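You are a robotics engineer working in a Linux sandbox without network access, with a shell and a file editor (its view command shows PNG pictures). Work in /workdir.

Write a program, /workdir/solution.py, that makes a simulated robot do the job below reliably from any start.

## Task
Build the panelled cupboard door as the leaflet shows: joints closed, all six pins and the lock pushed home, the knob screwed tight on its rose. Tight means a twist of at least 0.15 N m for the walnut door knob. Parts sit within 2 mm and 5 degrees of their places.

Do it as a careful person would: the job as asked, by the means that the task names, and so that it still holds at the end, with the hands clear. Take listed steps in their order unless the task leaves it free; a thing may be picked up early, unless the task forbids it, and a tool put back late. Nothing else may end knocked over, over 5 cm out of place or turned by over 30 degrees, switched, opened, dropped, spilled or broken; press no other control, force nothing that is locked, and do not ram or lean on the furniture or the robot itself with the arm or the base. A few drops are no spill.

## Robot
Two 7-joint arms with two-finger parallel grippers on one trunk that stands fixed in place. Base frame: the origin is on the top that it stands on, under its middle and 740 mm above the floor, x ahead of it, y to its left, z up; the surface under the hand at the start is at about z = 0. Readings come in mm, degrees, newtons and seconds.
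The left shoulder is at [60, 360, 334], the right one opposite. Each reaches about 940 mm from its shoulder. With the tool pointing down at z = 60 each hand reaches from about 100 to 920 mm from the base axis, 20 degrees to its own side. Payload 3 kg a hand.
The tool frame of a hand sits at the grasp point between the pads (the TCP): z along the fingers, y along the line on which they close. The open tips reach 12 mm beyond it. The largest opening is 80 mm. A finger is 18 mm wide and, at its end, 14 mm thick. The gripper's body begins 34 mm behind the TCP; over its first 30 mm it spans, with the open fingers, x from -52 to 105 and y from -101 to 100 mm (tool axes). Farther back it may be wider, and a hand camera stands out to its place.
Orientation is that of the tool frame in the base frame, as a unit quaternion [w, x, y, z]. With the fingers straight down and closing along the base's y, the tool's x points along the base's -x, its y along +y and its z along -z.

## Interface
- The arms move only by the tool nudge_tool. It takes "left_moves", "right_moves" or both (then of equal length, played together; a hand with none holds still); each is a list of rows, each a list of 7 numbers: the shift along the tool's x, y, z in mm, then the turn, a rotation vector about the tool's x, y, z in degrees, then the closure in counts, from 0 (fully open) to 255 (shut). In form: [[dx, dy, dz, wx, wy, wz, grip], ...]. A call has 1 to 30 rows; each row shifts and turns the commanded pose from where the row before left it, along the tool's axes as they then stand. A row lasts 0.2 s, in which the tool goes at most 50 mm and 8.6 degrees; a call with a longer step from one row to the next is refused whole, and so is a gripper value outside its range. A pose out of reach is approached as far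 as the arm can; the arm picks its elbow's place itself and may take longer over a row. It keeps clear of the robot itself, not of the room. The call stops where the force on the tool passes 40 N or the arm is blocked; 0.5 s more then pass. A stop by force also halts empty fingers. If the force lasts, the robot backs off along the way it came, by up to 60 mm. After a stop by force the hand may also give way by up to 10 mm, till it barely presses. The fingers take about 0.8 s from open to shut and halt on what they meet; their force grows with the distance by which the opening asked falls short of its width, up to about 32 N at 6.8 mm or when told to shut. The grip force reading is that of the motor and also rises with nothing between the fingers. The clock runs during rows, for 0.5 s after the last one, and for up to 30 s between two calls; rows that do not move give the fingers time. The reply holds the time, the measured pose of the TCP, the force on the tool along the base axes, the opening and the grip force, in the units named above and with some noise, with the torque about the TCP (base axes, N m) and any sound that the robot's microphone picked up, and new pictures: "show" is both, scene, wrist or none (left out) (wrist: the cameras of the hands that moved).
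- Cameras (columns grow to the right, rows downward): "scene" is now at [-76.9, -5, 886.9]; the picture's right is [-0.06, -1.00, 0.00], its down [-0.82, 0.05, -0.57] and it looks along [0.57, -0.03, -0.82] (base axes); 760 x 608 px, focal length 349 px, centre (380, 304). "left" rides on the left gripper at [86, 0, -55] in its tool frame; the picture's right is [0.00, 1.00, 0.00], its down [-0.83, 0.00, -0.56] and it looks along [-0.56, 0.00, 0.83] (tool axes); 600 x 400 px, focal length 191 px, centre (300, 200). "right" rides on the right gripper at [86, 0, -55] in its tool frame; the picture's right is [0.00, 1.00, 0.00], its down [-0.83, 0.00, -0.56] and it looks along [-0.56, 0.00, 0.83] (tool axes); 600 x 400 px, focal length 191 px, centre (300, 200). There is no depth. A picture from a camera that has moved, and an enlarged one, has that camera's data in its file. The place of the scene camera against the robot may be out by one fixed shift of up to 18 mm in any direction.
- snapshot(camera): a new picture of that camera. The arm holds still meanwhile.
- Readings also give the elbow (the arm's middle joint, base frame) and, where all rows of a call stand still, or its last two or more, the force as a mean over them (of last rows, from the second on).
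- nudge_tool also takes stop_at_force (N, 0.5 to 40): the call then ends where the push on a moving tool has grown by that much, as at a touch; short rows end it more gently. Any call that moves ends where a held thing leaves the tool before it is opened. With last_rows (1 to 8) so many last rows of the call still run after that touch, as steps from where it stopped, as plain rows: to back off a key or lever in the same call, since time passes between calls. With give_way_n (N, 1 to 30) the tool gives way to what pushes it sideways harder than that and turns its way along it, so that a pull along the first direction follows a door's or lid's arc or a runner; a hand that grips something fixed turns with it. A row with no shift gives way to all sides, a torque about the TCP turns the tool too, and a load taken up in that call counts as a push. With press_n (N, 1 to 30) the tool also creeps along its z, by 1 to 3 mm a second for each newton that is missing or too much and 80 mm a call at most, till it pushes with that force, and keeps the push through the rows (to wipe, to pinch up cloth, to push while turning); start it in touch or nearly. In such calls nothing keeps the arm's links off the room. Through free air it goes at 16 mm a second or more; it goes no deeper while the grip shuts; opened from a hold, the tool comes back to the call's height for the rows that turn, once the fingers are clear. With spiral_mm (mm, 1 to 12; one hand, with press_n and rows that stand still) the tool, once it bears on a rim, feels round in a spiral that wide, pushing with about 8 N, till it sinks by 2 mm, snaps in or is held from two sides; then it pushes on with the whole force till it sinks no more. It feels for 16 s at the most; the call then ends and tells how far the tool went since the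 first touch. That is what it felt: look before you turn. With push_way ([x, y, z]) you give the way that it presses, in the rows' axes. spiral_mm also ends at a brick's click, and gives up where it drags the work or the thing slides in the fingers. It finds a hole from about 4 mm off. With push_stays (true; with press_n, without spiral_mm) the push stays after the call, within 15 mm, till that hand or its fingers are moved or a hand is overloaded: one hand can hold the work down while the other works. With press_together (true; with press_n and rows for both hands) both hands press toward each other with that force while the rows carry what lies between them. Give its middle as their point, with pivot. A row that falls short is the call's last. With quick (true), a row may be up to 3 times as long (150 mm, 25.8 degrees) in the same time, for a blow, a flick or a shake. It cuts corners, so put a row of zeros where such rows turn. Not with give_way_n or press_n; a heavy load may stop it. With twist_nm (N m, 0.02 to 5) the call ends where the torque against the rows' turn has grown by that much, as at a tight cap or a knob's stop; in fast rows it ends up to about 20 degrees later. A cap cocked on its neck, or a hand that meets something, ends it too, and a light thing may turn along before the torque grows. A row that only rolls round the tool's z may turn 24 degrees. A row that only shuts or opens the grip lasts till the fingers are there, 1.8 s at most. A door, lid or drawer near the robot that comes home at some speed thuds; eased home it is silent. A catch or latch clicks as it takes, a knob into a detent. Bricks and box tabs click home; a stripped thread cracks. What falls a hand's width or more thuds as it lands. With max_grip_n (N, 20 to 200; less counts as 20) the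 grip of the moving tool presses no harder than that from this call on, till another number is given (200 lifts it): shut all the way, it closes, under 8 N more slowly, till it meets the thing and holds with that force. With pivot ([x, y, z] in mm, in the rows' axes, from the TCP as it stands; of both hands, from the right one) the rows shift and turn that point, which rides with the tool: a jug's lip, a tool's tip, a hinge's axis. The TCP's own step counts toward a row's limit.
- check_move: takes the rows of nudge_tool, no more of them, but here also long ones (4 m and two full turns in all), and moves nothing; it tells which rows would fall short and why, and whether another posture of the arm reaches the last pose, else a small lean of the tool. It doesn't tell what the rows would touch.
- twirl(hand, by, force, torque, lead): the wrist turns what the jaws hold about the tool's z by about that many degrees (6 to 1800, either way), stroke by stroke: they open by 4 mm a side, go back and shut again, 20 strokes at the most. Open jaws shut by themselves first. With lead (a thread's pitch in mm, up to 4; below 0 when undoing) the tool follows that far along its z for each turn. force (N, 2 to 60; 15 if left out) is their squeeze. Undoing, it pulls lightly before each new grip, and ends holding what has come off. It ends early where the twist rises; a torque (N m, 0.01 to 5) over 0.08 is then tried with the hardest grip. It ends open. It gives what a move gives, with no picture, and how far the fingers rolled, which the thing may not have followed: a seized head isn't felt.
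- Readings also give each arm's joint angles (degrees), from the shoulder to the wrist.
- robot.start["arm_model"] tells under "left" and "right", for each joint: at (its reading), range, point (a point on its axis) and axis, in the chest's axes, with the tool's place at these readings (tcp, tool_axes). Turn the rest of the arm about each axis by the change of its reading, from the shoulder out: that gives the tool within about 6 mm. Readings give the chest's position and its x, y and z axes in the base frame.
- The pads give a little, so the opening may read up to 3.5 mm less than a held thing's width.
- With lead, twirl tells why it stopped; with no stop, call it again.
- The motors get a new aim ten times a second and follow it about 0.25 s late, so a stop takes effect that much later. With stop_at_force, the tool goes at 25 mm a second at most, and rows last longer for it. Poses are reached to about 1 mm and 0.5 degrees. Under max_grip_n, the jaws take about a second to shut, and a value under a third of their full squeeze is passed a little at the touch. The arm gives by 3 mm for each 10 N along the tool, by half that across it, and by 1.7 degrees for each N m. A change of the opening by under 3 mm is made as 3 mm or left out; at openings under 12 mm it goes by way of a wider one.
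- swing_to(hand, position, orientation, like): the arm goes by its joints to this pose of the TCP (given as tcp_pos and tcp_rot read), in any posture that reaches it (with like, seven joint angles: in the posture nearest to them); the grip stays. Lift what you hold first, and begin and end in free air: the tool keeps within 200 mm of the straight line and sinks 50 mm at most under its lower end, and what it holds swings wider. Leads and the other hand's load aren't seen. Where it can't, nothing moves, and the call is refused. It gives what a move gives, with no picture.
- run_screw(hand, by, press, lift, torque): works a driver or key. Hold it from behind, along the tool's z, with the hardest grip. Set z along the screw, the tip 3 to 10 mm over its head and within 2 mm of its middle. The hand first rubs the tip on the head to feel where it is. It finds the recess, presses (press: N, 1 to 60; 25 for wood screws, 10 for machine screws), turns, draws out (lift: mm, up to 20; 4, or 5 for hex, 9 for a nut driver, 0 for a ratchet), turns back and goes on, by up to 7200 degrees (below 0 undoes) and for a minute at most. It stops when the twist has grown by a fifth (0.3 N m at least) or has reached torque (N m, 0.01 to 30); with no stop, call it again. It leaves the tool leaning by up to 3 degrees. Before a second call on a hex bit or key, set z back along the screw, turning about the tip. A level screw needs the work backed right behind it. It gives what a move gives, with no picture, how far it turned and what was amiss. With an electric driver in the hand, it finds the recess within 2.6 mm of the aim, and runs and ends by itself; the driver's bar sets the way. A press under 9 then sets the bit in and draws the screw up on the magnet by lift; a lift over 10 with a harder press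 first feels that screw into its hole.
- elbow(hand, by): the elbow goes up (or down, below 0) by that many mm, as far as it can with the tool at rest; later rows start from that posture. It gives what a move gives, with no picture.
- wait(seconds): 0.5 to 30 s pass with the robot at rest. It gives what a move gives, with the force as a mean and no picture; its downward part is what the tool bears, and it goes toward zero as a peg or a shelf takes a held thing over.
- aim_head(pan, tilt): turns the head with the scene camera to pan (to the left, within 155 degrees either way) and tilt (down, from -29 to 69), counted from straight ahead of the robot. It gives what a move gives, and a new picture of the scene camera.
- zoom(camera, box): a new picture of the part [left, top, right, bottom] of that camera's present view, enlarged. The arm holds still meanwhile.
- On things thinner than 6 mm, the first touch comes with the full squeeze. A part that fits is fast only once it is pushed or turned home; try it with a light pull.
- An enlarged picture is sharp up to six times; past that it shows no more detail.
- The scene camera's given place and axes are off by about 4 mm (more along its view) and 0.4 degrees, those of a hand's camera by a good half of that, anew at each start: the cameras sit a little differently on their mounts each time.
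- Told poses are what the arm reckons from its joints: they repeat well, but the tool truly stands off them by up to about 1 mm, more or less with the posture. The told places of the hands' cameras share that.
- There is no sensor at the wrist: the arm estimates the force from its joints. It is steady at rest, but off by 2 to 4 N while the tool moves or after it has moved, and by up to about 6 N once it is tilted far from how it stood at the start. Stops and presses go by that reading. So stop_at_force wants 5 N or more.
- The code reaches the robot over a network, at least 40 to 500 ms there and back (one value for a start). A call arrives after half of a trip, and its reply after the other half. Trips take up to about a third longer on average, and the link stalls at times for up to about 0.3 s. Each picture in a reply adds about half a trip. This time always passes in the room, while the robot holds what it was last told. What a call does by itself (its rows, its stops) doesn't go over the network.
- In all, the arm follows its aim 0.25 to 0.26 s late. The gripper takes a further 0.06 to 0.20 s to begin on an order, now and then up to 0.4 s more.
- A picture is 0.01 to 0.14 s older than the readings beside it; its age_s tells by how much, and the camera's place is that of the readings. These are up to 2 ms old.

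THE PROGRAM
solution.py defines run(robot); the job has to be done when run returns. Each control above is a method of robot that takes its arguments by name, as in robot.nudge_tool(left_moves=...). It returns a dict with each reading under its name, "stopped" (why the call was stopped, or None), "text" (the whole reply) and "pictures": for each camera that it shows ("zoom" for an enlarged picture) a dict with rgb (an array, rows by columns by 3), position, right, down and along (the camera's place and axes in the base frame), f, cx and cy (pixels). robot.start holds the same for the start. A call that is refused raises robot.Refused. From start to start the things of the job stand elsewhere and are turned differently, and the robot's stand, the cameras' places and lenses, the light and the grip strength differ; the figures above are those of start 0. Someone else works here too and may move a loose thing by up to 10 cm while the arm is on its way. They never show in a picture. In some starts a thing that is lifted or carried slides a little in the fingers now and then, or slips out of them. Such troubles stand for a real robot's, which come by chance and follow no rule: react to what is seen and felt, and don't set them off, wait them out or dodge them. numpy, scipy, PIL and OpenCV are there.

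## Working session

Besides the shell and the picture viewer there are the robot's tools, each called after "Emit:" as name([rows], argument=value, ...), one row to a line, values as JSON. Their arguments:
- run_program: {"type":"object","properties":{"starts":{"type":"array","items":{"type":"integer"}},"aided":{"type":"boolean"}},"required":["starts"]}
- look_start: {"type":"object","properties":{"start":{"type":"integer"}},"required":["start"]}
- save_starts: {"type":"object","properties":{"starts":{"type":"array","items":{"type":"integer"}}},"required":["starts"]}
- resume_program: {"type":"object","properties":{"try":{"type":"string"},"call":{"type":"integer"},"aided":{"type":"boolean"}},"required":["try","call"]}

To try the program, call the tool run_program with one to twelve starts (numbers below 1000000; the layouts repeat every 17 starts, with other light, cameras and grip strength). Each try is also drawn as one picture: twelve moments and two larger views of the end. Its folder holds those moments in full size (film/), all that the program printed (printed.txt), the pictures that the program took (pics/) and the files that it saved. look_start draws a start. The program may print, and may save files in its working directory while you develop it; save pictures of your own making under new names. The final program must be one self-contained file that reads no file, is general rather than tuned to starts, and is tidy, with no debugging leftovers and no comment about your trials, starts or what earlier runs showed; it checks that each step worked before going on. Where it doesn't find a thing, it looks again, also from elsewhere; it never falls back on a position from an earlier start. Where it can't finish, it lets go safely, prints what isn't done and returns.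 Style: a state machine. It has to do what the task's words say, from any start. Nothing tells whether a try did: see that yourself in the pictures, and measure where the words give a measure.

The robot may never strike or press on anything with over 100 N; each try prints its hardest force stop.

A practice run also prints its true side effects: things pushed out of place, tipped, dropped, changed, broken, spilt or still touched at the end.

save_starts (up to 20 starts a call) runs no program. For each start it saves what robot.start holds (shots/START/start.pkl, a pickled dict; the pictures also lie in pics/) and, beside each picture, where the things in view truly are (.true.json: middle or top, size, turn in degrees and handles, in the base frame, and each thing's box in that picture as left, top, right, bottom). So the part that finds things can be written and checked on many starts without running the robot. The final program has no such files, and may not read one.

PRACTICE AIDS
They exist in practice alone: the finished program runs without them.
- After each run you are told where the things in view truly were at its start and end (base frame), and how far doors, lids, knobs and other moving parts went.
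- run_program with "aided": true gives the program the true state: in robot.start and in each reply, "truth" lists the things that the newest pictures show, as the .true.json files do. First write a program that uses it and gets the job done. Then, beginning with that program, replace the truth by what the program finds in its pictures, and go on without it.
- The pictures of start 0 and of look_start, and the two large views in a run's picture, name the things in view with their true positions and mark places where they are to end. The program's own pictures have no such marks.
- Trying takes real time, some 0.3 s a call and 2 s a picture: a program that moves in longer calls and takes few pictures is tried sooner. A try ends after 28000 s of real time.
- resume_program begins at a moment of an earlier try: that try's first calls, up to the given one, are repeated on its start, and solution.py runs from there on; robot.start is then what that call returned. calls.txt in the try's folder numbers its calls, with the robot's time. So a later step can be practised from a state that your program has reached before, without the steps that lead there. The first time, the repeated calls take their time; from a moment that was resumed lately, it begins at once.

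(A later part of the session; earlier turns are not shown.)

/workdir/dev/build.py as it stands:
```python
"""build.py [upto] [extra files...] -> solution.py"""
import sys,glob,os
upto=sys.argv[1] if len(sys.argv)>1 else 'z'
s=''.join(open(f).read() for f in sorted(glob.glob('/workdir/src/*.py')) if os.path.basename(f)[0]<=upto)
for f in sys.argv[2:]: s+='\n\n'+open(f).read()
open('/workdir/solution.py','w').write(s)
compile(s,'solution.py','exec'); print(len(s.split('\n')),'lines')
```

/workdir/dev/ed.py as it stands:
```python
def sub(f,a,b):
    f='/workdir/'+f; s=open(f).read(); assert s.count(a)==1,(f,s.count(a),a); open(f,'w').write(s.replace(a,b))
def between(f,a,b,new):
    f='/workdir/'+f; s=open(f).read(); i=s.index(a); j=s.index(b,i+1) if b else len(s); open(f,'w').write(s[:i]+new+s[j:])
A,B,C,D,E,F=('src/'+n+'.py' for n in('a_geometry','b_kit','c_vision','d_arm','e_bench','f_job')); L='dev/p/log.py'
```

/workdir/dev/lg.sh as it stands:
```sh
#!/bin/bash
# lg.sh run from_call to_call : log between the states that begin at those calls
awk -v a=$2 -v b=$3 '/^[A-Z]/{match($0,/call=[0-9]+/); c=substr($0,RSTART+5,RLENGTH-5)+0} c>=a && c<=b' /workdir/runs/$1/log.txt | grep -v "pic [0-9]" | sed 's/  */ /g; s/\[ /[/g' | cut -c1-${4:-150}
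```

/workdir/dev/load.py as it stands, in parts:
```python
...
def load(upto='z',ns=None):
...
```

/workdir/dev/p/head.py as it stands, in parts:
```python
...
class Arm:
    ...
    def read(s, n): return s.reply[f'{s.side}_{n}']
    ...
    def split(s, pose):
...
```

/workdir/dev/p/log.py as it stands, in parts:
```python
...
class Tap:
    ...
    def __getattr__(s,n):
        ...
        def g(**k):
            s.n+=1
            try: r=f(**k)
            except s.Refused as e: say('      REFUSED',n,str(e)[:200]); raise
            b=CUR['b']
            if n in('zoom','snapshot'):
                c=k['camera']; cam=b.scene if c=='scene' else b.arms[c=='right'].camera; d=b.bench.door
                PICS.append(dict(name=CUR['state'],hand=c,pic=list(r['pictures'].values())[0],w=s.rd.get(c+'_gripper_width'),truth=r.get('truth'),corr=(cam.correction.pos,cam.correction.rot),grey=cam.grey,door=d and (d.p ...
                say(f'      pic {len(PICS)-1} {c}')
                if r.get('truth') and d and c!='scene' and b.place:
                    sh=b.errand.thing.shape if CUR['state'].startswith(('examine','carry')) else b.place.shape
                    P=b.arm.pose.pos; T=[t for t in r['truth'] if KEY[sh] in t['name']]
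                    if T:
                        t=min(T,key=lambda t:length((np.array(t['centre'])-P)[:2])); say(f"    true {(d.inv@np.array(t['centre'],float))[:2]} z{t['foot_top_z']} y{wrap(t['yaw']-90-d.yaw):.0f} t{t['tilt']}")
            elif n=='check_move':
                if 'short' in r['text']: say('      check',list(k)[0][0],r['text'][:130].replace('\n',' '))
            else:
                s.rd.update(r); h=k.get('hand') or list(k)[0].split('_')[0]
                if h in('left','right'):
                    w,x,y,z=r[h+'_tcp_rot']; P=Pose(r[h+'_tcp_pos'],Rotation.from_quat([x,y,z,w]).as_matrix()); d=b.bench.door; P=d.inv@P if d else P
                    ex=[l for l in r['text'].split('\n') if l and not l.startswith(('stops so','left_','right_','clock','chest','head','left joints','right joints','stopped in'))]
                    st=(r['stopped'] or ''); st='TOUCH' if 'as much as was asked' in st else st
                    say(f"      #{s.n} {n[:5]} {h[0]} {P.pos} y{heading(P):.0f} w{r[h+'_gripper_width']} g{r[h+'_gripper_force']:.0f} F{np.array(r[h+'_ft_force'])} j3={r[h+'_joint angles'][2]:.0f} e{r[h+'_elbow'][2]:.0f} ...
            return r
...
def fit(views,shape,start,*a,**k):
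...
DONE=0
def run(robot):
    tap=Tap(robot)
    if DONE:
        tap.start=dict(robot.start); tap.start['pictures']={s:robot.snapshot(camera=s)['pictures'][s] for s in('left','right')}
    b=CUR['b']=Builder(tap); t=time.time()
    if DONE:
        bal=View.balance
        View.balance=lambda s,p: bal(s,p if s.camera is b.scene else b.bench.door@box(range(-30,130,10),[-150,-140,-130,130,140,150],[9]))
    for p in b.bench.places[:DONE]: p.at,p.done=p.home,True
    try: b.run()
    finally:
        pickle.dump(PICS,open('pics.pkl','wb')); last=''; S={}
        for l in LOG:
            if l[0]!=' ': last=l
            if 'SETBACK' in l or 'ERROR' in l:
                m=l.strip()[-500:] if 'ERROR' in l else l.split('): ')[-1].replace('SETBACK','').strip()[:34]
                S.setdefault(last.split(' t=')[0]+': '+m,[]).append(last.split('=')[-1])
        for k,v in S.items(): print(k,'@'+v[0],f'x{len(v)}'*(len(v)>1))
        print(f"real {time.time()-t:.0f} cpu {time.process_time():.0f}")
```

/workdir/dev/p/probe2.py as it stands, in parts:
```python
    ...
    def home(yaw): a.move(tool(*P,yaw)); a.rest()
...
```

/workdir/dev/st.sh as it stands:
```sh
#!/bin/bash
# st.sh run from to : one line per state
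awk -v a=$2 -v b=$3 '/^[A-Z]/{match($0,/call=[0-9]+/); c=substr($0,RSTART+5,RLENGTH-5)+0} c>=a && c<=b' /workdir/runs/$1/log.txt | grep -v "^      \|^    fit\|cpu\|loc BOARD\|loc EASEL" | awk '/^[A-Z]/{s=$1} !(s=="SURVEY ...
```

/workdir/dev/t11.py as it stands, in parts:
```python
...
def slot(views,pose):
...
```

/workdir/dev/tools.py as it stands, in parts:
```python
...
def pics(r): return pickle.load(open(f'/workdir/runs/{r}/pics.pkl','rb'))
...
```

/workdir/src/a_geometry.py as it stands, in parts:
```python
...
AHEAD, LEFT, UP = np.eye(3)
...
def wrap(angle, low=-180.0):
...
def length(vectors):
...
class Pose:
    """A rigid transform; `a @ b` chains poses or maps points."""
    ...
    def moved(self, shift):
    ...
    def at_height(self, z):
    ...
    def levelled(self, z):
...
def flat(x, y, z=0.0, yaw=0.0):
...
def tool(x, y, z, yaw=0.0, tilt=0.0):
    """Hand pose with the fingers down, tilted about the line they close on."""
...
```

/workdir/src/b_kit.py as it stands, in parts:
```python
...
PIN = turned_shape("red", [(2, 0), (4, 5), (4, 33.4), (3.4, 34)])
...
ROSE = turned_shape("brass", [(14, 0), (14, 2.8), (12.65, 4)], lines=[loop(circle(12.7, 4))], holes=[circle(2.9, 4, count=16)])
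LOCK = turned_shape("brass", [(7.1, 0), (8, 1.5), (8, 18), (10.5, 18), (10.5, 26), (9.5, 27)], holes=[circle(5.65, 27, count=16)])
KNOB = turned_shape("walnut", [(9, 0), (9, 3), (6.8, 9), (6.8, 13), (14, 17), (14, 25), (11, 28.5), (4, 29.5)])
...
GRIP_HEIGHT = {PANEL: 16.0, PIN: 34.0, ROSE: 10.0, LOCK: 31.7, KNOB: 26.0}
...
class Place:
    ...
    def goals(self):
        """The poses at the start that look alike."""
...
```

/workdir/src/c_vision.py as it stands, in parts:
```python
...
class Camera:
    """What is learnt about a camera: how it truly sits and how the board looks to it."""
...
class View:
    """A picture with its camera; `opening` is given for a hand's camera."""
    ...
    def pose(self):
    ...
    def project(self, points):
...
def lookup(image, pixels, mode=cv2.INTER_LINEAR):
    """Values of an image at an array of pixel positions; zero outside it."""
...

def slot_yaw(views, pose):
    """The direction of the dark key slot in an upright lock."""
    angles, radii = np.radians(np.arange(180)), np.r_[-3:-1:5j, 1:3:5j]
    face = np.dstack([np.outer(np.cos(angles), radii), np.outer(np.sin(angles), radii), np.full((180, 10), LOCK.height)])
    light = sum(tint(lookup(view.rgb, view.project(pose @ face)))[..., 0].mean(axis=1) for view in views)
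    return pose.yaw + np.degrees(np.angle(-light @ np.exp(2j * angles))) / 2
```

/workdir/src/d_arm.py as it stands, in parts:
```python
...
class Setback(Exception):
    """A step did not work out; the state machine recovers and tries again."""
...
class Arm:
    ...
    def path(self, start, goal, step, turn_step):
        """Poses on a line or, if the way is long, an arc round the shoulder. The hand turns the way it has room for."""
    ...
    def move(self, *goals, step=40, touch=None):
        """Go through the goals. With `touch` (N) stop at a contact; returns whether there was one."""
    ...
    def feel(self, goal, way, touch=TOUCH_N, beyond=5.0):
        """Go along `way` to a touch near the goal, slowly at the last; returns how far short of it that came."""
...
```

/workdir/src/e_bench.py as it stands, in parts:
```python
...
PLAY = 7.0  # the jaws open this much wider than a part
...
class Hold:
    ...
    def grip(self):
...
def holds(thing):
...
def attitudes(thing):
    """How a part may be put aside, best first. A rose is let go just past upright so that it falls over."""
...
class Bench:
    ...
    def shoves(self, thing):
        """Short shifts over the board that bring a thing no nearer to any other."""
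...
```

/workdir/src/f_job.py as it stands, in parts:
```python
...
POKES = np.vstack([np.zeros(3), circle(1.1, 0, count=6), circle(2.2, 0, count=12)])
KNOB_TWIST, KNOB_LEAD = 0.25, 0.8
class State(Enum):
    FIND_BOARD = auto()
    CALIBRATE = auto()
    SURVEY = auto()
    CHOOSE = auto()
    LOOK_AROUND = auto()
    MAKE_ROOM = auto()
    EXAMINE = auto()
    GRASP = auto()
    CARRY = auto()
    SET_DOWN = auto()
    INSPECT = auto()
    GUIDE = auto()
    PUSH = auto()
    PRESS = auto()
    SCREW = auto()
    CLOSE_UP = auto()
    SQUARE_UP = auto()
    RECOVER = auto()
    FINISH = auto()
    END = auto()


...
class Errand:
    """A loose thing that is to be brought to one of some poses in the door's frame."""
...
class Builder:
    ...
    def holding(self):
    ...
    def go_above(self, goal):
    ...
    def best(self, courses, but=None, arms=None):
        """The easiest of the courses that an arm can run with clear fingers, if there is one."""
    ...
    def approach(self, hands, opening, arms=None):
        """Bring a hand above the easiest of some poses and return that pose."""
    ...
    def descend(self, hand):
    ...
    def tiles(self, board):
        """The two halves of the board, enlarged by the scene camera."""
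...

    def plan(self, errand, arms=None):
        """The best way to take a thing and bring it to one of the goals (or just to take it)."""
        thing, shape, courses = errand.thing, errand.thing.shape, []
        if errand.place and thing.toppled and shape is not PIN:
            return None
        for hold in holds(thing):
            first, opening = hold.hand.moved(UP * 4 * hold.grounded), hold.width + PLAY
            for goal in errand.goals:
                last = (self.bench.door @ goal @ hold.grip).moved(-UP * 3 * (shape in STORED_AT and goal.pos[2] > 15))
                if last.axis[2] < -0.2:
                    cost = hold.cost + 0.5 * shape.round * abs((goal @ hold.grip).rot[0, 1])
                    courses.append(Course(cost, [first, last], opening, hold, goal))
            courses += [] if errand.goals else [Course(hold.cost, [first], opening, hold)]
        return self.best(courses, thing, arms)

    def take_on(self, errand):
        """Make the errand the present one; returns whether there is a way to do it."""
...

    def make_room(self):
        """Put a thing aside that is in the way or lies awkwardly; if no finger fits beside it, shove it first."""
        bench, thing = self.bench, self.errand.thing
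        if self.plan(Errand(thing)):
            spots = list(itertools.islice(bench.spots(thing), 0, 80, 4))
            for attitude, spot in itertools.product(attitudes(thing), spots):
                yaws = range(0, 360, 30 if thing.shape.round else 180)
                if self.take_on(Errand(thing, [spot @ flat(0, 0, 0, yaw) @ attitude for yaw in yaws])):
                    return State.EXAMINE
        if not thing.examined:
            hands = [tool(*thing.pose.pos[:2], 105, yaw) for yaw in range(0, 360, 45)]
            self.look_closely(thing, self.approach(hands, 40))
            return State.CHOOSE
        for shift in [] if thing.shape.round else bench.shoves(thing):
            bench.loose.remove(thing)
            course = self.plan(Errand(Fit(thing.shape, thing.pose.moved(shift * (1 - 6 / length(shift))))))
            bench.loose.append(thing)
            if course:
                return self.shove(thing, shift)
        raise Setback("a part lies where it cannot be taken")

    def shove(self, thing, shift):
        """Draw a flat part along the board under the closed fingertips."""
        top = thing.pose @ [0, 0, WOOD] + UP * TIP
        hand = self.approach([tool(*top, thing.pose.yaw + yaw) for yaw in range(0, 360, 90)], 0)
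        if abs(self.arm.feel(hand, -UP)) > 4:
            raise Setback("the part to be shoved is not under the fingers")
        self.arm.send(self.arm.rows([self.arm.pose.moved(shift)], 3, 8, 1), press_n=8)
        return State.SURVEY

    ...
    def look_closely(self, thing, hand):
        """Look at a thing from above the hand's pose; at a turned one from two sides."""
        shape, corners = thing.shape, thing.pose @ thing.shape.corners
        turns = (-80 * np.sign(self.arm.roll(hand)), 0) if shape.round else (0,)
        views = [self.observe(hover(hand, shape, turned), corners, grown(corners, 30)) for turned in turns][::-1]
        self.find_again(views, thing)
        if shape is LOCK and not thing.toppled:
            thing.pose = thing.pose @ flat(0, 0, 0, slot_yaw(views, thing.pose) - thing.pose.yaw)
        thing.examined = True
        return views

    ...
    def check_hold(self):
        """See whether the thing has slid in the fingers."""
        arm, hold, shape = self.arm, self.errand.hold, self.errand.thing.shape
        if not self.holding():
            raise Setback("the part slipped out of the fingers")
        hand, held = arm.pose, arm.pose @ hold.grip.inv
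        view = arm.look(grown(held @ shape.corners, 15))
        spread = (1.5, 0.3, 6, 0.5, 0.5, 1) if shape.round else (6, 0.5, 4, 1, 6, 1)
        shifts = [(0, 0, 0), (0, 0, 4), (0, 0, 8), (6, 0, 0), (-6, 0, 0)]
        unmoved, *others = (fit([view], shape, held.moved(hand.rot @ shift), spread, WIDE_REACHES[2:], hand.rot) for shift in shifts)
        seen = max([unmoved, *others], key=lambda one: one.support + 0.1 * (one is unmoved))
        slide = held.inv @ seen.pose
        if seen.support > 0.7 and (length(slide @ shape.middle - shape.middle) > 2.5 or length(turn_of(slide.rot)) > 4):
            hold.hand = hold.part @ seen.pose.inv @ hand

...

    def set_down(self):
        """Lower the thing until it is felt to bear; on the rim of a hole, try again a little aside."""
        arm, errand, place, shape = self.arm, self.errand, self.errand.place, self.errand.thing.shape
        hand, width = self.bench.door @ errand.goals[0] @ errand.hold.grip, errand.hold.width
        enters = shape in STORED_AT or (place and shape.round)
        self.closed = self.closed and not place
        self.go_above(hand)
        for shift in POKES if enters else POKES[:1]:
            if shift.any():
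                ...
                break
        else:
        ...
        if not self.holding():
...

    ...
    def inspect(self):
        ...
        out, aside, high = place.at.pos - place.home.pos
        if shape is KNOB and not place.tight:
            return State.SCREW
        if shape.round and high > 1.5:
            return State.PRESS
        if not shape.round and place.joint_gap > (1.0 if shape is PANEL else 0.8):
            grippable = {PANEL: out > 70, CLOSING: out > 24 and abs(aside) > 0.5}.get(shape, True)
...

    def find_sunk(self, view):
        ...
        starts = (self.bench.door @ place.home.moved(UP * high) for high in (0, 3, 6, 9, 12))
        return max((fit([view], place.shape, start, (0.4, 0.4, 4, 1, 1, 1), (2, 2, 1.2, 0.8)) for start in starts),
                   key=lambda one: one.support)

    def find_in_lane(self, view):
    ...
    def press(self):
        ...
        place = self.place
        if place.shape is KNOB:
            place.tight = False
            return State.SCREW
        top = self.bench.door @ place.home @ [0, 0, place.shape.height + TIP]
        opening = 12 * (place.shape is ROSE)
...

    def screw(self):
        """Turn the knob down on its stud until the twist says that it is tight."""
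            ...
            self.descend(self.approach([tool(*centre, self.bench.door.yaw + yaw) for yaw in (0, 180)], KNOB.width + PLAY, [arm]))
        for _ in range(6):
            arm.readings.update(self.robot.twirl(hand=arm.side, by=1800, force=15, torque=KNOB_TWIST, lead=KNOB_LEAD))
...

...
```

```bash
cd /workdir && dev/st.sh 025_start11 145 310 230 | sed 's/true [^;]*;//g; s/door moved [^]]*\]//' | cut -c1-200| head -30; dev/lg.sh 025_start11 168 176 | sed 's/nudge//; s/j3=[-0-9]* e[0-9]*//' | head -20
```

```text
EXAMINE wide rail @152;  loc WIDE_RAIL 0.98[40.4 -438.0 8.3 y-17.9 t11];  loc WIDE_RAIL 0.94[40.6 -437.1 7.9 y162.2 t12]; true [41.3 -439.1] z[-2.
GRASP wide rail @163; grip [-0. 0. 15.] 0.0
CARRY wide rail @168;  grip [-0. 0. 15.] 0.0
SET_DOWN wide rail @172; SETBACK the part did not go down to its place
RECOVER wide rail @175
CARRY wide rail @175;  grip [-0. 0. 15.] 0.0
SET_DOWN wide rail @179
EXAMINE wide rail @189;  loc WIDE_RAIL 0.98[40.7 -438.1 8.1 y-18.2 t11];  loc WIDE_RAIL 0.97[41.2 -437.0 7.9 y162.0 t12]; true [41.3 -439.1] z[-2.
GRASP wide rail @200; grip [0.8 0. 14.7] 0.0
CARRY wide rail @204;  grip [0.8 0. 14.7] 0.0
SET_DOWN wide rail @208; SETBACK the part did not go down to its place
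RECOVER wide rail @212
CARRY wide rail @212;  grip [0.8 0. 14.7] 0.0
SET_DOWN wide rail @216
EXAMINE wide rail @226;  loc WIDE_RAIL 0.99[40.5 -438.9 8.0 y-18.6 t11];  loc WIDE_RAIL 0.97[40.9 -437.7 7.8 y161.6 t11]; true [41.3 -440.1] z[-2.
GRASP wide rail @237; grip [0.3 -0. 14.9] 0.0
CARRY wide rail @241;  grip [0.3 -0. 14.9] 0.0
SET_DOWN wide rail @245; SETBACK the part did not go down to its place
RECOVER wide rail @249
CARRY wide rail @249;  grip [0.3 -0. 14.9] 0.0
SET_DOWN wide rail @253
EXAMINE wide rail @263;  loc WIDE_RAIL 0.98[40.3 -438.9 8.1 y-18.4 t11];  loc WIDE_RAIL 0.97[40.7 -437.9 7.7 y161.8 t11]; true [41.3 -440.1] z[-2.
GRASP wide rail @274; grip [-0.6 0. 15.5] 0.0
CARRY wide rail @278;  grip [-1. -0. 18.] 0.3
SET_DOWN wide rail @282
INSPECT wide rail @287;  ; at [100.1 83.6 9.1 y-0.0 t0] 
GUIDE wide rail @291
INSPECT wide rail @300;  ; at [62.3 83.9 9.0 y-0.3 t0] done
MAKE_ROOM upper panel @308; course right 0.40 grip [0. 0. 15.] 70 tilts [0, 0] w 38 goal [160.0 -175.0 9.0 y90.0 t0]
EXAMINE upper panel @310;  loc CLOSING 1.00[226.6 -77.5 9.5 y160.3 t0]; course right 0.38 grip [0. 0. 15.] 70 tilts [0, 0] w 38 goal [160.0 -175.0 9.0 y90.0 t0];
CARRY wide rail t=269 call=168
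 #170  r [134.6 -44.7 70.8] y-4 w51.5 g42 F[2. -1.9 -0.1]  
 #171  r [102.1 83.6 70.3] y-0 w51.5 g42 F[2.5 -1.1 0.1]  
 true [102.6 83.9] z[48.0, 79.0] y1 t11
 fit WIDE_RAIL 0.61/43[102.7 83.7 53.3 y0.4 t1] 0.59/41[102.7 83.7 53.4 y0.4 t1]
 grip [-0. 0. 15.] 0.0
SET_DOWN wide rail t=278 call=172
 #174  r [99.7 83.9 68.8] y-0 w51.5 g42 F[2. -1.1 0.2]  
 #175  r [100. 83.8 30.2] y-0 w51.5 g42 F[2.1 0.1 0.9]  TOUCH 
 SETBACK the part did not go down to its place
RECOVER wide rail t=283 call=175
CARRY wide rail t=283 call=175
 #177  r [85.9 -366.2 71.5] y-15 w51.5 g42 F[1.9 1.3 -0.2]  
 #178  r [40.9 -439.5 71.7] y-18 w51.5 g42 F[1.9 0.3 -1.1]  
 true [41.3 -440.1] z[46.0, 84.0] y-19 t11
 fit WIDE_RAIL 0.63/45[41.0 -439.5 54.6 y-17.9 t3] 0.62/44[41.0 -439.5 54.5 y-17.9 t3]
 grip [-0. 0. 15.] 0.0
```

```bash
cd /workdir && cat dev/sheet2.py dev/load.py | head -50; cat > dev/locks.py <<'E'
import sys,glob,pickle; sys.path.insert(0,'/workdir/dev')
import numpy as np, cv2
src=''.join(open(f).read() for f in sorted(glob.glob('/workdir/src/*.py'))); exec(src)
def mk(p):
    cam=Camera(Pose(*p['corr']),p['grey']); return View(p['pic'],cam,p['w'] if p['hand']!='scene' else None)
def lock_sets():
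    for f in sorted(glob.glob('/workdir/runs/0[12]*/pics.pkl')):
        if f<'/workdir/runs/018': continue
        P=pickle.load(open(f,'rb'))
        for i,p in enumerate(P):
            if p['name'] in('examine lock','inspect lock') and p['truth']:
                t=[t for t in p['truth'] if 'lock' in t['name']]
                if t: yield f.split('/')[-2],i,p,t[0]
if __name__=='__main__':
    pickle.dump(list(lock_sets()),open('/workdir/dev/locks.pkl','wb'))
E
python3 dev/locks.py; cat > dev/locks2.py <<'E'
from locks import *
S=pickle.load(open('/workdir/dev/locks.pkl','rb')); tiles=[]
for r,i,p,t in S:
    v=mk(p); pose=flat(*t['centre'][:2],t['foot_top_z'][0],0)
    f=fit([v],LOCK,pose,(3,3,.5,.5,.5,1)); pose=f.pose.levelled(f.pose.pos[2])
    e=wrap(2*(slot_yaw([v],pose)-(t['yaw']-90)))/2
    g=np.linspace(-12,12,96); G=np.dstack([*np.meshgrid(g,g),np.full((96,96),27.)])
    im=lookup(np.asarray(p['pic']['rgb'],np.float32),v.project(flat(*pose.pos,t['yaw']-90)@G)).astype(np.uint8)
    cv2.putText(im,f"{e:.0f} {p['name'][0]}",(1,10),0,.35,(255,0,0)); tiles.append(im)
while len(tiles)%12: tiles.append(tiles[0]*0)
cv2.imwrite('/workdir/dev/locks.png',np.vstack([np.hstack(tiles[i:i+12]) for i in range(0,len(tiles),12)])[...,::-1])
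E
cd dev && python3 locks2.py
```

```text
import sys,pickle
from PIL import Image,ImageDraw
# usage: out.png scale run:name|idx ...
ims=[]; sc=float(sys.argv[2])
for a in sys.argv[3:]:
    run,sel=a.split(':')
    P=pickle.load(open(f'runs/{run}/pics.pkl','rb'))
    for s in sel.split(','):
        for i,p in enumerate(P):
            if (s.isdigit() and int(s)==i) or (not s.isdigit() and s.replace('_',' ') in p['name']): ims.append((f"{run} {i} {p['name']}",p['pic']['rgb']))
w,h=int(600*sc),int(400*sc); cols=max(1,min(len(ims),1800//w))
W=Image.new('RGB',(w*cols,h*((len(ims)+cols-1)//cols)))
for k,(n,rgb) in enumerate(ims):
    im=Image.fromarray(rgb).resize((w,h),Image.LANCZOS); ImageDraw.Draw(im).text((5,5),n,fill=(255,255,0))
    W.paste(im,((k%cols)*w,(k//cols)*h))
W.save(sys.argv[1])
import glob,pickle,sys,os
sys.path.insert(0,'/workdir/dev')
def load(upto='z',ns=None):
    ns={} if ns is None else ns
    for f in sorted(glob.glob('/workdir/src/*.py')):
        if os.path.basename(f)[0]<=upto: exec(compile(open(f).read(),f,'exec'),ns)
    return ns
def things(t): return t['things'] if isinstance(t,dict) else t
```

View /workdir/dev/locks.png

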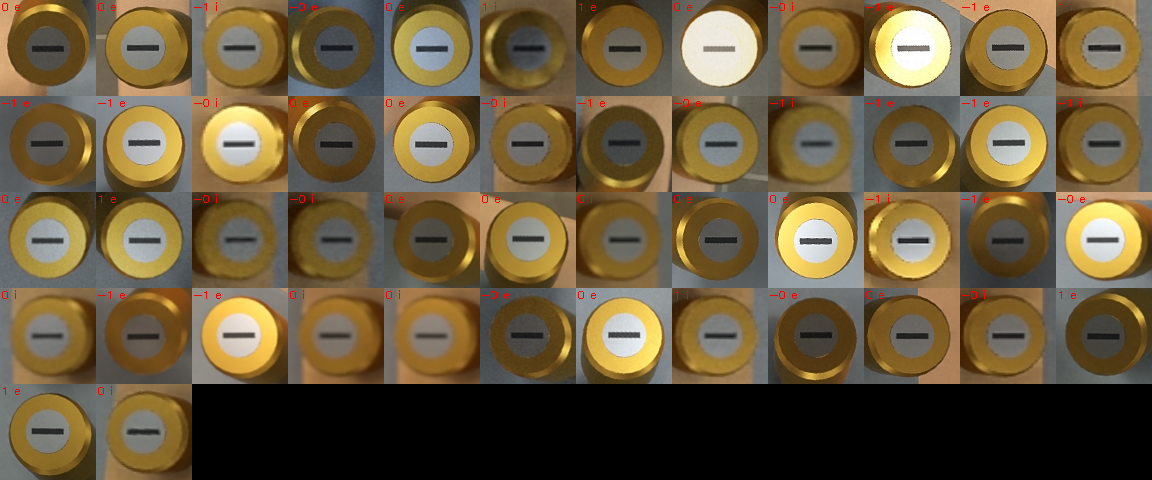

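```bash
cd /workdir && dev/st.sh 025_start12 170 440 200 | grep "INSPECT wide\|INSPECT clos\|CLOSE_UP\|pin 1" | sed 's/course.*//' | cut -c1-160; dev/lg.sh 025_start12 359 359 | sed 's/nudge//; s/j3=[-0-9]* e[0-9]*//'; grep -h "^CLOSE_UP pin" -A12 runs/025_*/log.txt | grep "closing at" | awk '{print $3,$4,$6}' | tr -d '[' | tr '\n' ';'
```

```text
INSPECT wide rail @176; true [99.4 83.6] z[9.0, 29.0] y0 t0; door moved [-0.1 -0.4 -0.1 y-0.0 t0]; at [99.5 83.0 9.1 y-0.2 t0] 
INSPECT wide rail @189; true [62.5 83.9] z[9.0, 29.0] y0 t0; door moved [0.2 0.1 -0.1 y-0.0 t0]; at [62.2 83.8 9.0 y-0.1 t0] done
INSPECT closing stile @317; true [156.3 0. ] z[9.0, 41.0] y1 t0; door moved [0.1 0.5 -0.5 y-0.1 t0]; at [156.6 -0.4 9.3 y0.6 t0] 
INSPECT closing stile @329; true [124.2 -0.3] z[9.0, 41.0] y0 t0; door moved [-0.1 -0.3 0.1 y0.0 t0]; at [124.1 -0.1 9.5 y0.1 t0] done
CLOSE_UP pin 1 @338; true [122.9 181. ] z[12.0, 46.0] y0 t0; door moved [-0.0 -0.3 0.4 y0.1 t0]; closing at [123.8 -0.3 9.3 y-0.0 t0]
EXAMINE pin 1 @343; true [123.1 265. ] z[12.0, 46.0] y0 t0; true [123.1 265. ] z[12.0, 46.0] y0 t0; loc PIN 0.79[122.9 264.1 12.0 y0.1 t1]; 
GRASP pin 1 @350; grip [0.4 0.2 34.1] 0.0
CARRY pin 1 @355; true [5.5 -88.1] z[55.0, 89.0] y-31 t0; true [5.5 -88.1] z[55.0, 89.0] y-31 t0; door moved [0.2 0.1 0.1 y-0.0 t0]; grip [0.4 0.2 34.1] 0.0
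SET_DOWN pin 1 @359; SETBACK the pin 1 does not go through
RECOVER pin 1 @364
CARRY pin 1 @364; true [123.9 263. ] z[52.0, 86.0] y0 t0; grip [0.4 0.2 34.1] 0.0
SET_DOWN pin 1 @367
CLOSE_UP pin 1 @376; true [123. 181.] z[12.0, 46.0] y0 t0; door moved [-0.1 0.3 -0.1 y0.1 t0]; closing at [123.9 -0.4 9.1 y0.0 t0]
EXAMINE pin 1 @381; true [123.3 222.6] z[12.0, 46.0] y0 t0; true [123.3 222.6] z[12.0, 46.0] y0 t0; loc PIN 0.83[123.4 221.6 12.1 y0.2 t1]; 
GRASP pin 1 @388; grip [-0.2 -0.1 34. ] 0.0
CARRY pin 1 @392; true [6.3 -89.4] z[53.0, 87.0] y-30 t0; true [6.3 -89.4] z[53.0, 87.0] y-30 t0; door moved [0.2 -0.2 0.0 y-0.0 t0]; grip [-0.2 -0.1 34. ] 0.0
SET_DOWN pin 1 @396
INSPECT pin 1 @402; true [6.2 -88.2] z[12.0, 46.0] y-31 t0; door moved [0.0 0.1 0.2 y-0.0 t0]; at [6.0 -89.1 12.1 y0.0 t0] done
CLOSE_UP pin 2 @410; true [6.2 -88.3] z[12.0, 46.0] y-31 t0; door moved [-0.2 0.1 -0.3 y0.1 t0]; closing at [123.9 -0.5 9.2 y-0.1 t0]
SET_DOWN pin 1 t=612 call=359
 #361  r [6.6 -88.7 87.5] y0 w7.0 g30 F[1. -1.8 -0.4]  
 #362  r [6.3 -89.5 65.7] y0 w7.0 g30 F[1.1 -1.2 -0.1]  
 #363  r [6.2 -88.9 60.2] y0 w7.0 g30 F[1. -0.9 -0.9]  TOUCH 
 #364  r [6.1 -88.8 60. ] y0 w7.0 g30 F[0.6 -1.9 -0.8]  TOUCH 
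 SETBACK the pin 1 does not go through
123.8 0.1 y0.0;123.8 0.1 y-0.0;123.8 0.4 y0.0;123.7 0.3 y-0.0;123.9 0.4 y-0.0;124.4 0.0 y-0.2;123.8 -0.1 y0.0;123.8 -0.4 y-0.0;123.9 -0.0 y0.1;123.8 0.0 y-0.0;124.0 -0.2 y0.0;124.0 -0.3 y0.1;123.8 -0.3 y-0.0;123.9 -0.4 y0.0;123.9 -0.5 y-0.1;123.9 -0.2 y-0.1;123.9 -0.3 y-0.1;124.1 -0.8 y-0.1;124.1 -1.0 y-0.1;123.7 0.1 y0.0;123.7 0.2 y-0.0;123.9 0.7 y0.0;123.8 0.6 y-0.0;123.9 -0.3 y-0.0;124.2 -0.6 y-0.2;123.7 0.1 y0.1;123.8 -0.2 y0.1;123.7 -0.0 y-0.0;123.6 0.1 y0.0;124.0 -0.3 y0.1;124.4 -0.0 y-0.1;123.9 0.2 y0.1;123.9 0.3 y0.1;124.0 0.3 y0.1;123.9 0.4 y0.2;124.0 -0.3 y0.1;124.2 1.0 y0.1;123.8 -0.2 y0.0;123.9 -0.6 y-0.0;124.0 -0.2 y-0.0;123.8 0.1 y0.0;124.1 -0.1 y0.1;124.0 0.2 y0.1;123.9 -0.3 y0.0;123.9 -0.0 y-0.1;124.0 -0.3 y-0.0;123.9 -0.1 y0.0;124.1 0.2 y0.1;124.1 0.5 y0.1;
```

```bash
cd /workdir && python3 - <<'E'
import sys; sys.path.insert(0,'/workdir/dev')
from ed import *
between(F,"    def set_down(self):","        if not self.holding():\n            raise Setback(\"the part slipped out of the fingers\")\n        errand.hold = None",'''    def lower(self, hand):
        """Lower the held thing to the hand's pose, and on to its home in a hole; returns whether it got there."""
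        place, shape = self.errand.place, self.errand.thing.shape
        if self.arm.feel(hand, -UP) > (1.8 if shape.round else 7):
            return False
        if place and shape in (PIN, ROSE, LOCK) and hand.tilt > 170:
            return self.arm.feel(hand.moved(place.home.pos - place.start.pos), -UP, beyond=2) < 8
        return True

    def set_down(self):
        """Lower the thing until it is felt to bear; on the rim of a hole, try again a little aside."""
        arm, errand, place, shape = self.arm, self.errand, self.errand.place, self.errand.thing.shape
        hand, width = self.bench.door @ errand.goals[0] @ errand.hold.grip, errand.hold.width
        self.closed = self.closed and not place
        self.go_above(hand)
        for shift in POKES if shape.round else POKES[:1]:
            if shift.any():
                height = max(arm.pose.pos[2], hand.pos[2] + 2) + 3
                arm.move(arm.pose.at_height(height), hand.moved(shift).at_height(height), step=10)
            if self.lower(hand.moved(shift)):
                break
        else:
            raise Setback("the part did not go down to its place")
''')
sub(F,"    PRESS = auto()\n","    PRESS = auto()\n    TURN_LOCK = auto()\n")
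sub(F,"""        if shape is KNOB and not place.tight:
            return State.SCREW
        if shape.round and high > 1.5:
            return State.PRESS
""","""        if shape is KNOB and (high > 3.5 or not place.tight):
            return State.SCREW
        if shape in (PIN, ROSE, LOCK) and high > 1.5:
            return State.PRESS
        if shape is LOCK and abs(place.at.yaw) > 2:
            return State.TURN_LOCK
""")
sub(F,"""        return max((fit([view], place.shape, start, (0.4, 0.4, 4, 1, 1, 1), (2, 2, 1.2, 0.8)) for start in starts),
                   key=lambda one: one.support)
""","""        seen = max((fit([view], place.shape, start, (0.4, 0.4, 4, 1, 1, 1), (2, 2, 1.2, 0.8)) for start in starts),
                   key=lambda one: one.support)
        return replace(seen, pose=along_slot([view], seen.pose)) if place.shape is LOCK else seen
""")
sub(F,"thing.pose = thing.pose @ flat(0, 0, 0, slot_yaw(views, thing.pose) - thing.pose.yaw)","thing.pose = along_slot(views, thing.pose)")
sub(C,'''def slot_yaw(views, pose):
    """The direction of the dark key slot in an upright lock."""''','''def along_slot(views, pose):
    """An upright lock's pose, turned the short way until its x axis runs along the dark key slot."""''')
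sub(C,"    return pose.yaw + np.degrees(np.angle(-light @ np.exp(2j * angles))) / 2","    return pose @ flat(0, 0, 0, np.degrees(np.angle(-light @ np.exp(2j * angles))) / 2)")
sub(F,"""        if place.shape is KNOB:
            place.tight = False
            return State.SCREW
""","")
between(F,"    def screw(self):","        for _ in range(6):",'''    def take_in_place(self):
        """Shut the jaws on a turned part that sits at its place."""
        arm, place, door = self.arm, self.place, self.bench.door
        centre = door @ place.at @ [0, 0, GRIP_HEIGHT[place.shape]]
        self.descend(self.approach([tool(*centre, door.yaw + yaw) for yaw in (0, 180)], place.shape.width + PLAY, [arm]))
        arm.grip(0)
        if not arm.holds(place.shape.width):
            raise Setback(f"the jaws did not close on the {place.name}")

    def turn_lock(self):
        """Turn the lock in its hole until the key slot runs across the stile."""
        self.take_in_place()
        self.arm.move(self.arm.pose @ flat(0, 0, 0, self.place.at.yaw))
        self.arm.grip(LOCK.width + PLAY)
        return State.INSPECT

    def screw(self):
        """Turn the knob down on its stud until the twist says that it is tight; a cocked one is first undone."""
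        arm, place = self.arm, self.place
        if not arm.holds(KNOB.width):
            self.take_in_place()
        if place.tight:
            arm.readings.update(self.robot.twirl(hand=arm.side, by=-720, force=40, lead=-KNOB_LEAD))
''')
E
sed -i 's/e=wrap(2\*(slot_yaw(\[v\],pose)-/e=wrap(2*(along_slot([v],pose).yaw-/' dev/locks2.py
echo "DONE=12" > dev/p/done.py; python3 dev/build.py z dev/p/log.py dev/p/done.py; tail -2 runs/023_start1/calls.txt; grep -n "SURVEY pin 6" runs/023_start1/log.txt | head -3; head -3 runs/023_start1/calls.txt
```

```text
1767 lines
1138 2008.1 s check_move
1139 2012.8 s nudge_tool
539:SURVEY pin 6 t=1327 call=344
581:SURVEY pin 6 t=1375 call=371
632:SURVEY pin 6 t=1434 call=404
1 0.2 s check_move
2 2.4 s nudge_tool
3 2.7 s check_move
```

```bash
cd /workdir && python3 - <<'E'
import sys; sys.path.insert(0,'/workdir/dev')
from ed import *
sub(L,"    for p in b.bench.places[:DONE]: p.at,p.done=p.home,True","    for i,p in enumerate(b.bench.places[:DONE]):\n        if i not in SKIP: p.at,p.done=p.home,True")
sub(L,"DONE=0\n","DONE=0; SKIP=()\n")
E
echo "DONE=13; SKIP=(11,); MAX_STEPS=50" > dev/p/done.py; python3 dev/build.py z dev/p/log.py dev/p/done.py
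```

```text
1768 lines
```

Emit:
resume_program(try="023_start1", call=1139, aided=true)

```text
start 1: the program ran to its end; ended at 2599 s after 246 calls; force stops 0; side effects: none; picture: runs/026_start1/film.png
truly, at the start (base frame, mm): top door rail middle [480.0, -217.0, 19.0], turned -87.0 degrees; narrow door rail middle [480.0, -140.0, 19.0], turned 88.0 degrees; wide door rail middle [479.0, -373.0, 19.0], turned -62.0 degrees; raised walnut panel middle [417.0, 249.0, 19.0], turned 111.0 degrees; raised walnut panel middle [458.0, 350.0, 19.0], turned 86.0 degrees; closing stile middle [629.0, 31.0, 25.0], turned -87.0 degrees; red joint pin middle [562.0, 225.0, 29.0], turned 90.0 degrees; red joint pin middle [562.0, 267.0, 29.0], turned 90.0 degrees; red joint pin middle [562.0, 309.0, 29.0], turned 90.0 degrees; red joint pin middle [604.0, 225.0, 29.0], turned 90.0 degrees; red joint pin middle [604.0, 267.0, 29.0], turned 90.0 degrees; red joint pin middle [604.0, 309.0, 29.0], turned 90.0 degrees; brass lock barrel middle [716.0, 175.0, 23.0], turned -89.0 degrees; brass knob rose middle [672.0, 245.0, 21.0], turned 90.0 degrees; walnut door knob middle [640.0, 444.0, 24.0], turned 173.0 degrees; cupboard door kit board middle [550.0, 45.0, 12.0], turned 90.0 degrees
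truly, at the end (base frame, mm): top door rail middle [501.0, -43.0, 19.0], turned 91.0 degrees; narrow door rail middle [501.0, 41.0, 19.0], turned 91.0 degrees; wide door rail middle [501.0, 130.0, 19.0], turned 91.0 degrees; raised walnut panel middle [500.0, 81.0, 19.0], turned 90.0 degrees; raised walnut panel middle [500.0, 1.0, 19.0], turned 90.0 degrees; closing stile middle [563.0, 47.0, 25.0], turned 90.0 degrees; red joint pin middle [679.0, -4.0, 13.0], turned -91.0 degrees; red joint pin middle [445.0, -43.0, 29.0], turned 31.0 degrees; red joint pin middle [444.0, 40.0, 29.0], turned 59.0 degrees; red joint pin middle [557.0, -42.0, 29.0], turned 32.0 degrees; red joint pin middle [557.0, 42.0, 29.0], turned 150.0 degrees; red joint pin middle [445.0, 129.0, 29.0], turned 90.0 degrees; brass lock barrel middle [619.0, 111.0, 23.0], turned -89.0 degrees; brass knob rose middle [617.0, 82.0, 11.0], turned -157.0 degrees; walnut door knob middle [602.0, 65.0, 24.0], turned 172.0 degrees
Not done: pin 5, rose, lock, knob, squaring up (last trouble: None).
real 576 cpu 249
```

```bash
cd /workdir && dev/st.sh 026_start1 30 140 220 | sed 's/true [^;]*;//g; s/door moved [^]]*\]//' | cut -c1-200| head -24
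```

```text
CLOSE_UP pin 5 @37;  ; closing at [124.6 1.5 9.8 y-0.1 t0]
EXAMINE pin 5 @42;   loc PIN 0.82[217.9 -72.2 14.1 y179.6 t92]
MAKE_ROOM pin 5 @48; course right 0.01 grip [-8.2 -0. 28.8] -1 tilts [0, 2] w 8 goal [257.0 -25.0 13.0 y180.0 t90]
EXAMINE pin 5 @50;   loc PIN 0.82[217.8 -72.2 14.2 y179.6 t91]; course right 0.01 grip [-8.2 0. 28.8] -1 tilts [0, 2] w 8 goal [257.0 -2
GRASP pin 5 @57; grip [-8.2 0. 29. ] 91.5
CARRY pin 5 @63;  grip [-8.2 0. 29. ] 91.5
SET_DOWN pin 5 @66
MAKE_ROOM pin 5 @85; course left 0.52 grip [-8.2 0. 29.1] 0 tilts [0, 1] w 8 goal [277.0 25.0 13.0 y180.0 t90]
EXAMINE pin 5 @87;   loc PIN 0.83[256.0 -24.9 14.1 y-179.7 t92]; course left 0.02 grip [-8.2 0. 28.8] 0 tilts [0, 2] w 8 goal [277.0 25.0 
GRASP pin 5 @94; grip [-8.2 0. 28.6] 91.6
CARRY pin 5 @100;  grip [-8.2 0. 28.6] 91.6
SET_DOWN pin 5 @103
EXAMINE pin 5 @113;   loc PIN 0.83[277.7 24.9 14.1 y-179.0 t92]
MAKE_ROOM pin 5 @119; course left 0.13 grip [-8.2 0. 28.7] 0 tilts [0, 2] w 8 goal [257.0 -0.0 13.0 y180.0 t90]
EXAMINE pin 5 @121;   loc PIN 0.82[277.7 24.9 14.1 y-179.4 t92]; course left 0.01 grip [-8.2 0. 28.8] 0 tilts [0, 2] w 8 goal [257.0 -0.0 
GRASP pin 5 @128; grip [-8.2 0. 28.8] 91.6
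CARRY pin 5 @133;  grip [-8.2 0. 28.8] 91.6
SET_DOWN pin 5 @136;
```

```bash
cd /workdir && python3 - <<'E'
import sys; sys.path.insert(0,'/workdir/dev')
from ed import *
between(F,"    def plan(self, errand, arms=None):","        if errand.place and thing.toppled",'''    def plan(self, errand, arms=None, pose=None):
        """The best way to take a thing, were it at `pose`, and bring it to one of the goals (or just to take it)."""
        thing, shape, courses = replace(errand.thing, pose=pose or errand.thing.pose), errand.thing.shape, []
''')
sub(F,"        return self.best(courses, thing, arms)","        return self.best(courses, errand.thing, arms)")
between(F,"    def make_room(self):","    def shove(self",'''    def put_aside(self, thing):
        """Take on putting a thing where there is room: upright, or else laid so that it can be stood up from there."""
        spots = list(itertools.islice(self.bench.spots(thing), 0, 80, 4))
        for attitude, spot in itertools.product(attitudes(thing), spots):
            turned = [spot @ flat(0, 0, 0, yaw) for yaw in range(0, 360, 45 if thing.shape.round else 180)]
            goals = [pose @ attitude for pose in turned]
            if attitude.tilt > 85:
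                goals = [goal for goal in goals if self.plan(Errand(thing, turned[::2]), pose=self.bench.door @ goal)]
            if self.take_on(Errand(thing, goals)) if goals else False:
                return True
        return False

    def make_room(self):
        """Put a thing aside that is in the way or lies awkwardly; if no finger fits beside it, shove it first."""
        thing = self.errand.thing
        if self.plan(Errand(thing)) and self.put_aside(thing):
            return State.EXAMINE
        if not thing.examined:
            hands = [tool(*thing.pose.pos[:2], 105, yaw) for yaw in range(0, 360, 45)]
            self.look_closely(thing, self.approach(hands, 40))
            return State.CHOOSE
        for shift in [] if thing.shape.round else self.bench.shoves(thing):
            if self.plan(Errand(thing), pose=thing.pose.moved(shift * (1 - 6 / length(shift)))):
                return self.shove(thing, shift)
        raise Setback("a part lies where it cannot be taken")

''')
sub(F,"if self.take_on(Errand(thing, goals)) if goals else False:","if goals and self.take_on(Errand(thing, goals)):")
E
python3 dev/build.py z dev/p/log.py dev/p/done.py
```

```text
1773 lines
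```

Emit:
resume_program(try="023_start1", call=1139, aided=true)

```text
start 1: the program ran to its end; ended at 2651 s after 431 calls; force stops 0; side effects: none; picture: runs/027_start1/film.png
truly, at the start (base frame, mm): top door rail middle [480.0, -217.0, 19.0], turned -87.0 degrees; narrow door rail middle [480.0, -140.0, 19.0], turned 88.0 degrees; wide door rail middle [479.0, -373.0, 19.0], turned -62.0 degrees; raised walnut panel middle [417.0, 249.0, 19.0], turned 111.0 degrees; raised walnut panel middle [458.0, 350.0, 19.0], turned 86.0 degrees; closing stile middle [629.0, 31.0, 25.0], turned -87.0 degrees; red joint pin middle [562.0, 225.0, 29.0], turned 90.0 degrees; red joint pin middle [562.0, 267.0, 29.0], turned 90.0 degrees; red joint pin middle [562.0, 309.0, 29.0], turned 90.0 degrees; red joint pin middle [604.0, 225.0, 29.0], turned 90.0 degrees; red joint pin middle [604.0, 267.0, 29.0], turned 90.0 degrees; red joint pin middle [604.0, 309.0, 29.0], turned 90.0 degrees; brass lock barrel middle [716.0, 175.0, 23.0], turned -89.0 degrees; brass knob rose middle [672.0, 245.0, 21.0], turned 90.0 degrees; walnut door knob middle [640.0, 444.0, 24.0], turned 173.0 degrees; cupboard door kit board middle [550.0, 45.0, 12.0], turned 90.0 degrees
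truly, at the end (base frame, mm): top door rail middle [501.0, -43.0, 19.0], turned 90.0 degrees; narrow door rail middle [501.0, 41.0, 19.0], turned 90.0 degrees; wide door rail middle [501.0, 130.0, 19.0], turned 90.0 degrees; raised walnut panel middle [500.0, 81.0, 19.0], turned 90.0 degrees; raised walnut panel middle [500.0, 1.0, 19.0], turned 90.0 degrees; closing stile middle [563.0, 45.0, 25.0], turned 90.0 degrees; red joint pin middle [557.0, 129.0, 29.0], turned -85.0 degrees; red joint pin middle [445.0, -43.0, 29.0], turned 31.0 degrees; red joint pin middle [444.0, 40.0, 29.0], turned 59.0 degrees; red joint pin middle [557.0, -44.0, 29.0], turned 32.0 degrees; red joint pin middle [557.0, 40.0, 29.0], turned 150.0 degrees; red joint pin middle [445.0, 129.0, 29.0], turned 90.0 degrees; brass lock barrel middle [619.0, 111.0, 23.0], turned -89.0 degrees; brass knob rose middle [617.0, 82.0, 11.0], turned -157.0 degrees; walnut door knob middle [602.0, 65.0, 24.0], turned 172.0 degrees
Not done: rose, lock, knob, squaring up (last trouble: the rose is nowhere to be seen).
MAKE_ROOM rose: a part lies where it cannot be tak @124 
MAKE_ROOM rose: a part is not where it was seen @139 x4
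LOOK_AROUND rose: the rose is nowhere to be seen @181 x3
real 502 cpu 88
```

```bash
cd /workdir && grep -v "^      \|^    fit\|cpu\|loc BOARD\|loc EASEL\|door moved" runs/027_start1/log.txt | awk '/^[A-Z]/{match($0,/call=[0-9]+/); c=substr($0,RSTART+5,RLENGTH-5)+0} c>=37 && c<=185' | sed 's/  */ /g; s/ t=[0-9]*//; s/\[ /[/g; s/call=/@/' | tr '\n' ';' | sed 's/;\([A-Z]\)/\n\1/g' | grep -v "^CHOOSE\|^RECOVER\|^FIND\|^CARRY\|^GRASP" | cut -c1-230; grep -n "pic" runs/027_start1/log.txt | awk -F'pic ' '{printf "%s;", $2}' | cut -c1-700
```

```text
CLOSE_UP pin 5 @37; true [116.9 -4.4] z[12.0, 46.0] y60 t0; closing at [124.6 1.5 9.7 y-0.2 t0]
EXAMINE pin 5 @42; true [198.9 -73.3] z[7.0, 19.0] y-180 t90; true [198.9 -73.3] z[7.0, 19.0] y-180 t90; loc PIN 0.80[217.5 -72.4 14.0 y179.6 t92]
MAKE_ROOM pin 5 @48; course right 0.94 grip [-8.2 0. 28.8] -1 tilts [0, 2] w 8 goal [208.0 -113.0 13.0 y-45.0 t90]
EXAMINE pin 5 @51; true [198.9 -73.3] z[7.0, 19.0] y-180 t90; true [198.9 -73.3] z[7.0, 19.0] y-180 t90; loc PIN 0.83[217.4 -72.4 14.0 y179.8 t91]; course right 0.94 grip [-8.2 0. 28.8] 0 tilts [0, 1] w 8 goal [208.0 -113.0 13.0 y
SET_DOWN pin 5 @67
SURVEY pin 5 @72; loc PIN 0.80[205.3 -113.0 16.5 y-44.8 t91]; loc ROSE; loc LOCK 0.98[181.0 65.2 9.0 y0.1 t1]; loc KNOB 0.77[163.2 19.8 9.1 y0.1 t1]
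EXAMINE pin 5 @78; true [219.2 -126.2] z[7.0, 19.0] y-45 t90; true [219.2 -126.2] z[7.0, 19.0] y-45 t90; loc PIN 0.81[208.6 -112.8 13.9 y-44.7 t90]; course right 2.11 grip [-10.7 0. 32.8] -45 tilts [51, 39] w 8 goal [118.0 84.0 25
SET_DOWN pin 5 @95
INSPECT pin 5 @100; true [117.1 82.5] z[12.0, 46.0] y-175 t0; at [118.0 84.4 11.6 y-0.0 t1] done
SURVEY pin 5 @104; loc ROSE; loc LOCK 0.99[182.3 66.2 9.3 y0.1 t0]; loc KNOB 0.74[164.5 21.0 9.2 y-0.3 t1]
LOOK_AROUND rose @108; true [177.6 36.7] z[9.0, 13.0] y113 t180; loc ROSE; true [177.6 36.7] z[9.0, 13.0] y113 t180; loc ROSE 0.64[177.5 44.1 1.8 y-0.1 t3]
MAKE_ROOM rose @114; true [177.6 36.7] z[9.0, 13.0] y113 t180; true [177.6 36.7] z[9.0, 13.0] y113 t180; loc ROSE 0.50[179.5 37.9 11.5 y-0.1 t4]
MAKE_ROOM rose @124; SETBACK a part lies where it cannot be taken
SURVEY rose @131; loc ROSE; loc LOCK 0.98[181.3 65.5 8.6 y0.1 t0]; loc KNOB 0.77[163.7 20.2 8.6 y-0.0 t1]
LOOK_AROUND rose @133; true [176.6 35.9] z[9.0, 13.0] y113 t180; loc ROSE; true [176.6 35.9] z[9.0, 13.0] y113 t180; loc ROSE 0.64[183.6 27.8 28.7 y0.0 t1]
MAKE_ROOM rose @139; true [176.6 35.9] z[9.0, 13.0] y113 t180; true [176.6 35.9] z[9.0, 13.0] y113 t180; loc ROSE; SETBACK a part is not where it was seen
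SURVEY rose @155; loc ROSE; loc LOCK 0.98[181.2 65.5 8.6 y0.1 t0]; loc KNOB 0.75[163.7 20.2 8.6 y-0.0 t1]
LOOK_AROUND rose @157; true [176.6 35.9] z[9.0, 13.0] y113 t180; loc ROSE; true [176.6 35.9] z[9.0, 13.0] y113 t180; loc ROSE 0.51[170.2 87.2 -0.1 y0.0 t2]
MAKE_ROOM rose @163; true [176.6 35.9] z[9.0, 13.0] y113 t180; true [176.6 35.9] z[9.0, 13.0] y113 t180; loc ROSE; SETBACK a part is not where it was seen
SURVEY rose @179; loc ROSE; loc LOCK 0.98[181.3 65.6 8.6 y0.1 t0]; loc KNOB 0.74[163.8 20.3 8.5 y-0.0 t1]
LOOK_AROUND rose @181; true [176.6 36. ] z[9.0, 13.0] y113 t180; loc ROSE; true [176.6 36. ] z[9.0, 13.0] y113 t180; loc ROSE; true [176.6 36. ] z[9.0, 13.0] y113 t180; loc ROSE; true [176.6 36. ] z[9.0, 13.0] y113 t180; loc ROSE;
0 scene;1 scene;2 scene;3 left;4 left;5 left;6 left;7 right;8 right;9 right;10 right;11 scene;12 scene;13 scene;14 scene;15 scene;16 right;17 right;18 right;19 right;20 right;21 right;22 scene;23 scene;24 right;25 right;26 right;27 right;28 right;29 scene;30 scene;31 right;32 right;33 right;34 right;35 scene;36 scene;37 scene;38 scene;39 scene;40 right;41 right;42 right;43 right;44 scene;45 scene;46 scene;47 scene;48 scene;49 right;50 right;51 right;52 right;53 scene;54 scene;55 scene;56 scene;57 scene;58 right;59 right;60 left;61 left;62 left;63 left;64 right;65 right;66 left;67 left;68 right;69 left;70 right;71 right;72 right;73 scene;74 scene;75 scene;76 scene;77 scene;78 right;79 right;8
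```

```bash
cd /workdir && cat > dev/roses.py <<'E'
from locks import *
def sets():
    for f in sorted(glob.glob('/workdir/runs/0[12]*/pics.pkl')):
        if f<'/workdir/runs/019': continue
        try: P=pickle.load(open(f,'rb'))
        except Exception: continue
        for i,p in enumerate(P):
            if isinstance(p,dict) and p.get('name') in('examine rose','make_room rose','inspect rose') and p['truth']:
                t=[t for t in p['truth'] if 'rose' in t['name']]
                if t: yield f.split('/')[-2],i,p,t[0]
S=list(sets()); pickle.dump(S,open('/workdir/dev/roses.pkl','wb')); tiles=[]
S=[s for s in S if s[3]['tilt']>90][:8]+[s for s in S if s[3]['tilt']<90][::2][:28]
for r,i,p,t in S:
    v=mk(p); g=np.linspace(-20,20,100); G=np.dstack([*np.meshgrid(g,g),np.full((100,100),4.)])
    im=lookup(np.asarray(p['pic']['rgb'],np.float32),v.project(flat(*t['centre'][:2],t['foot_top_z'][0])@G)).astype(np.uint8)
    cv2.putText(im,f"{t['tilt']} {p['name'][0]}",(1,10),0,.35,(255,0,0)); tiles.append(im)
while len(tiles)%12: tiles.append(tiles[0]*0)
cv2.imwrite('/workdir/dev/roses.png',np.vstack([np.hstack(tiles[i:i+12]) for i in range(0,len(tiles),12)])[...,::-1])
E
cd dev && python3 roses.py
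```

```text
(no output)
```

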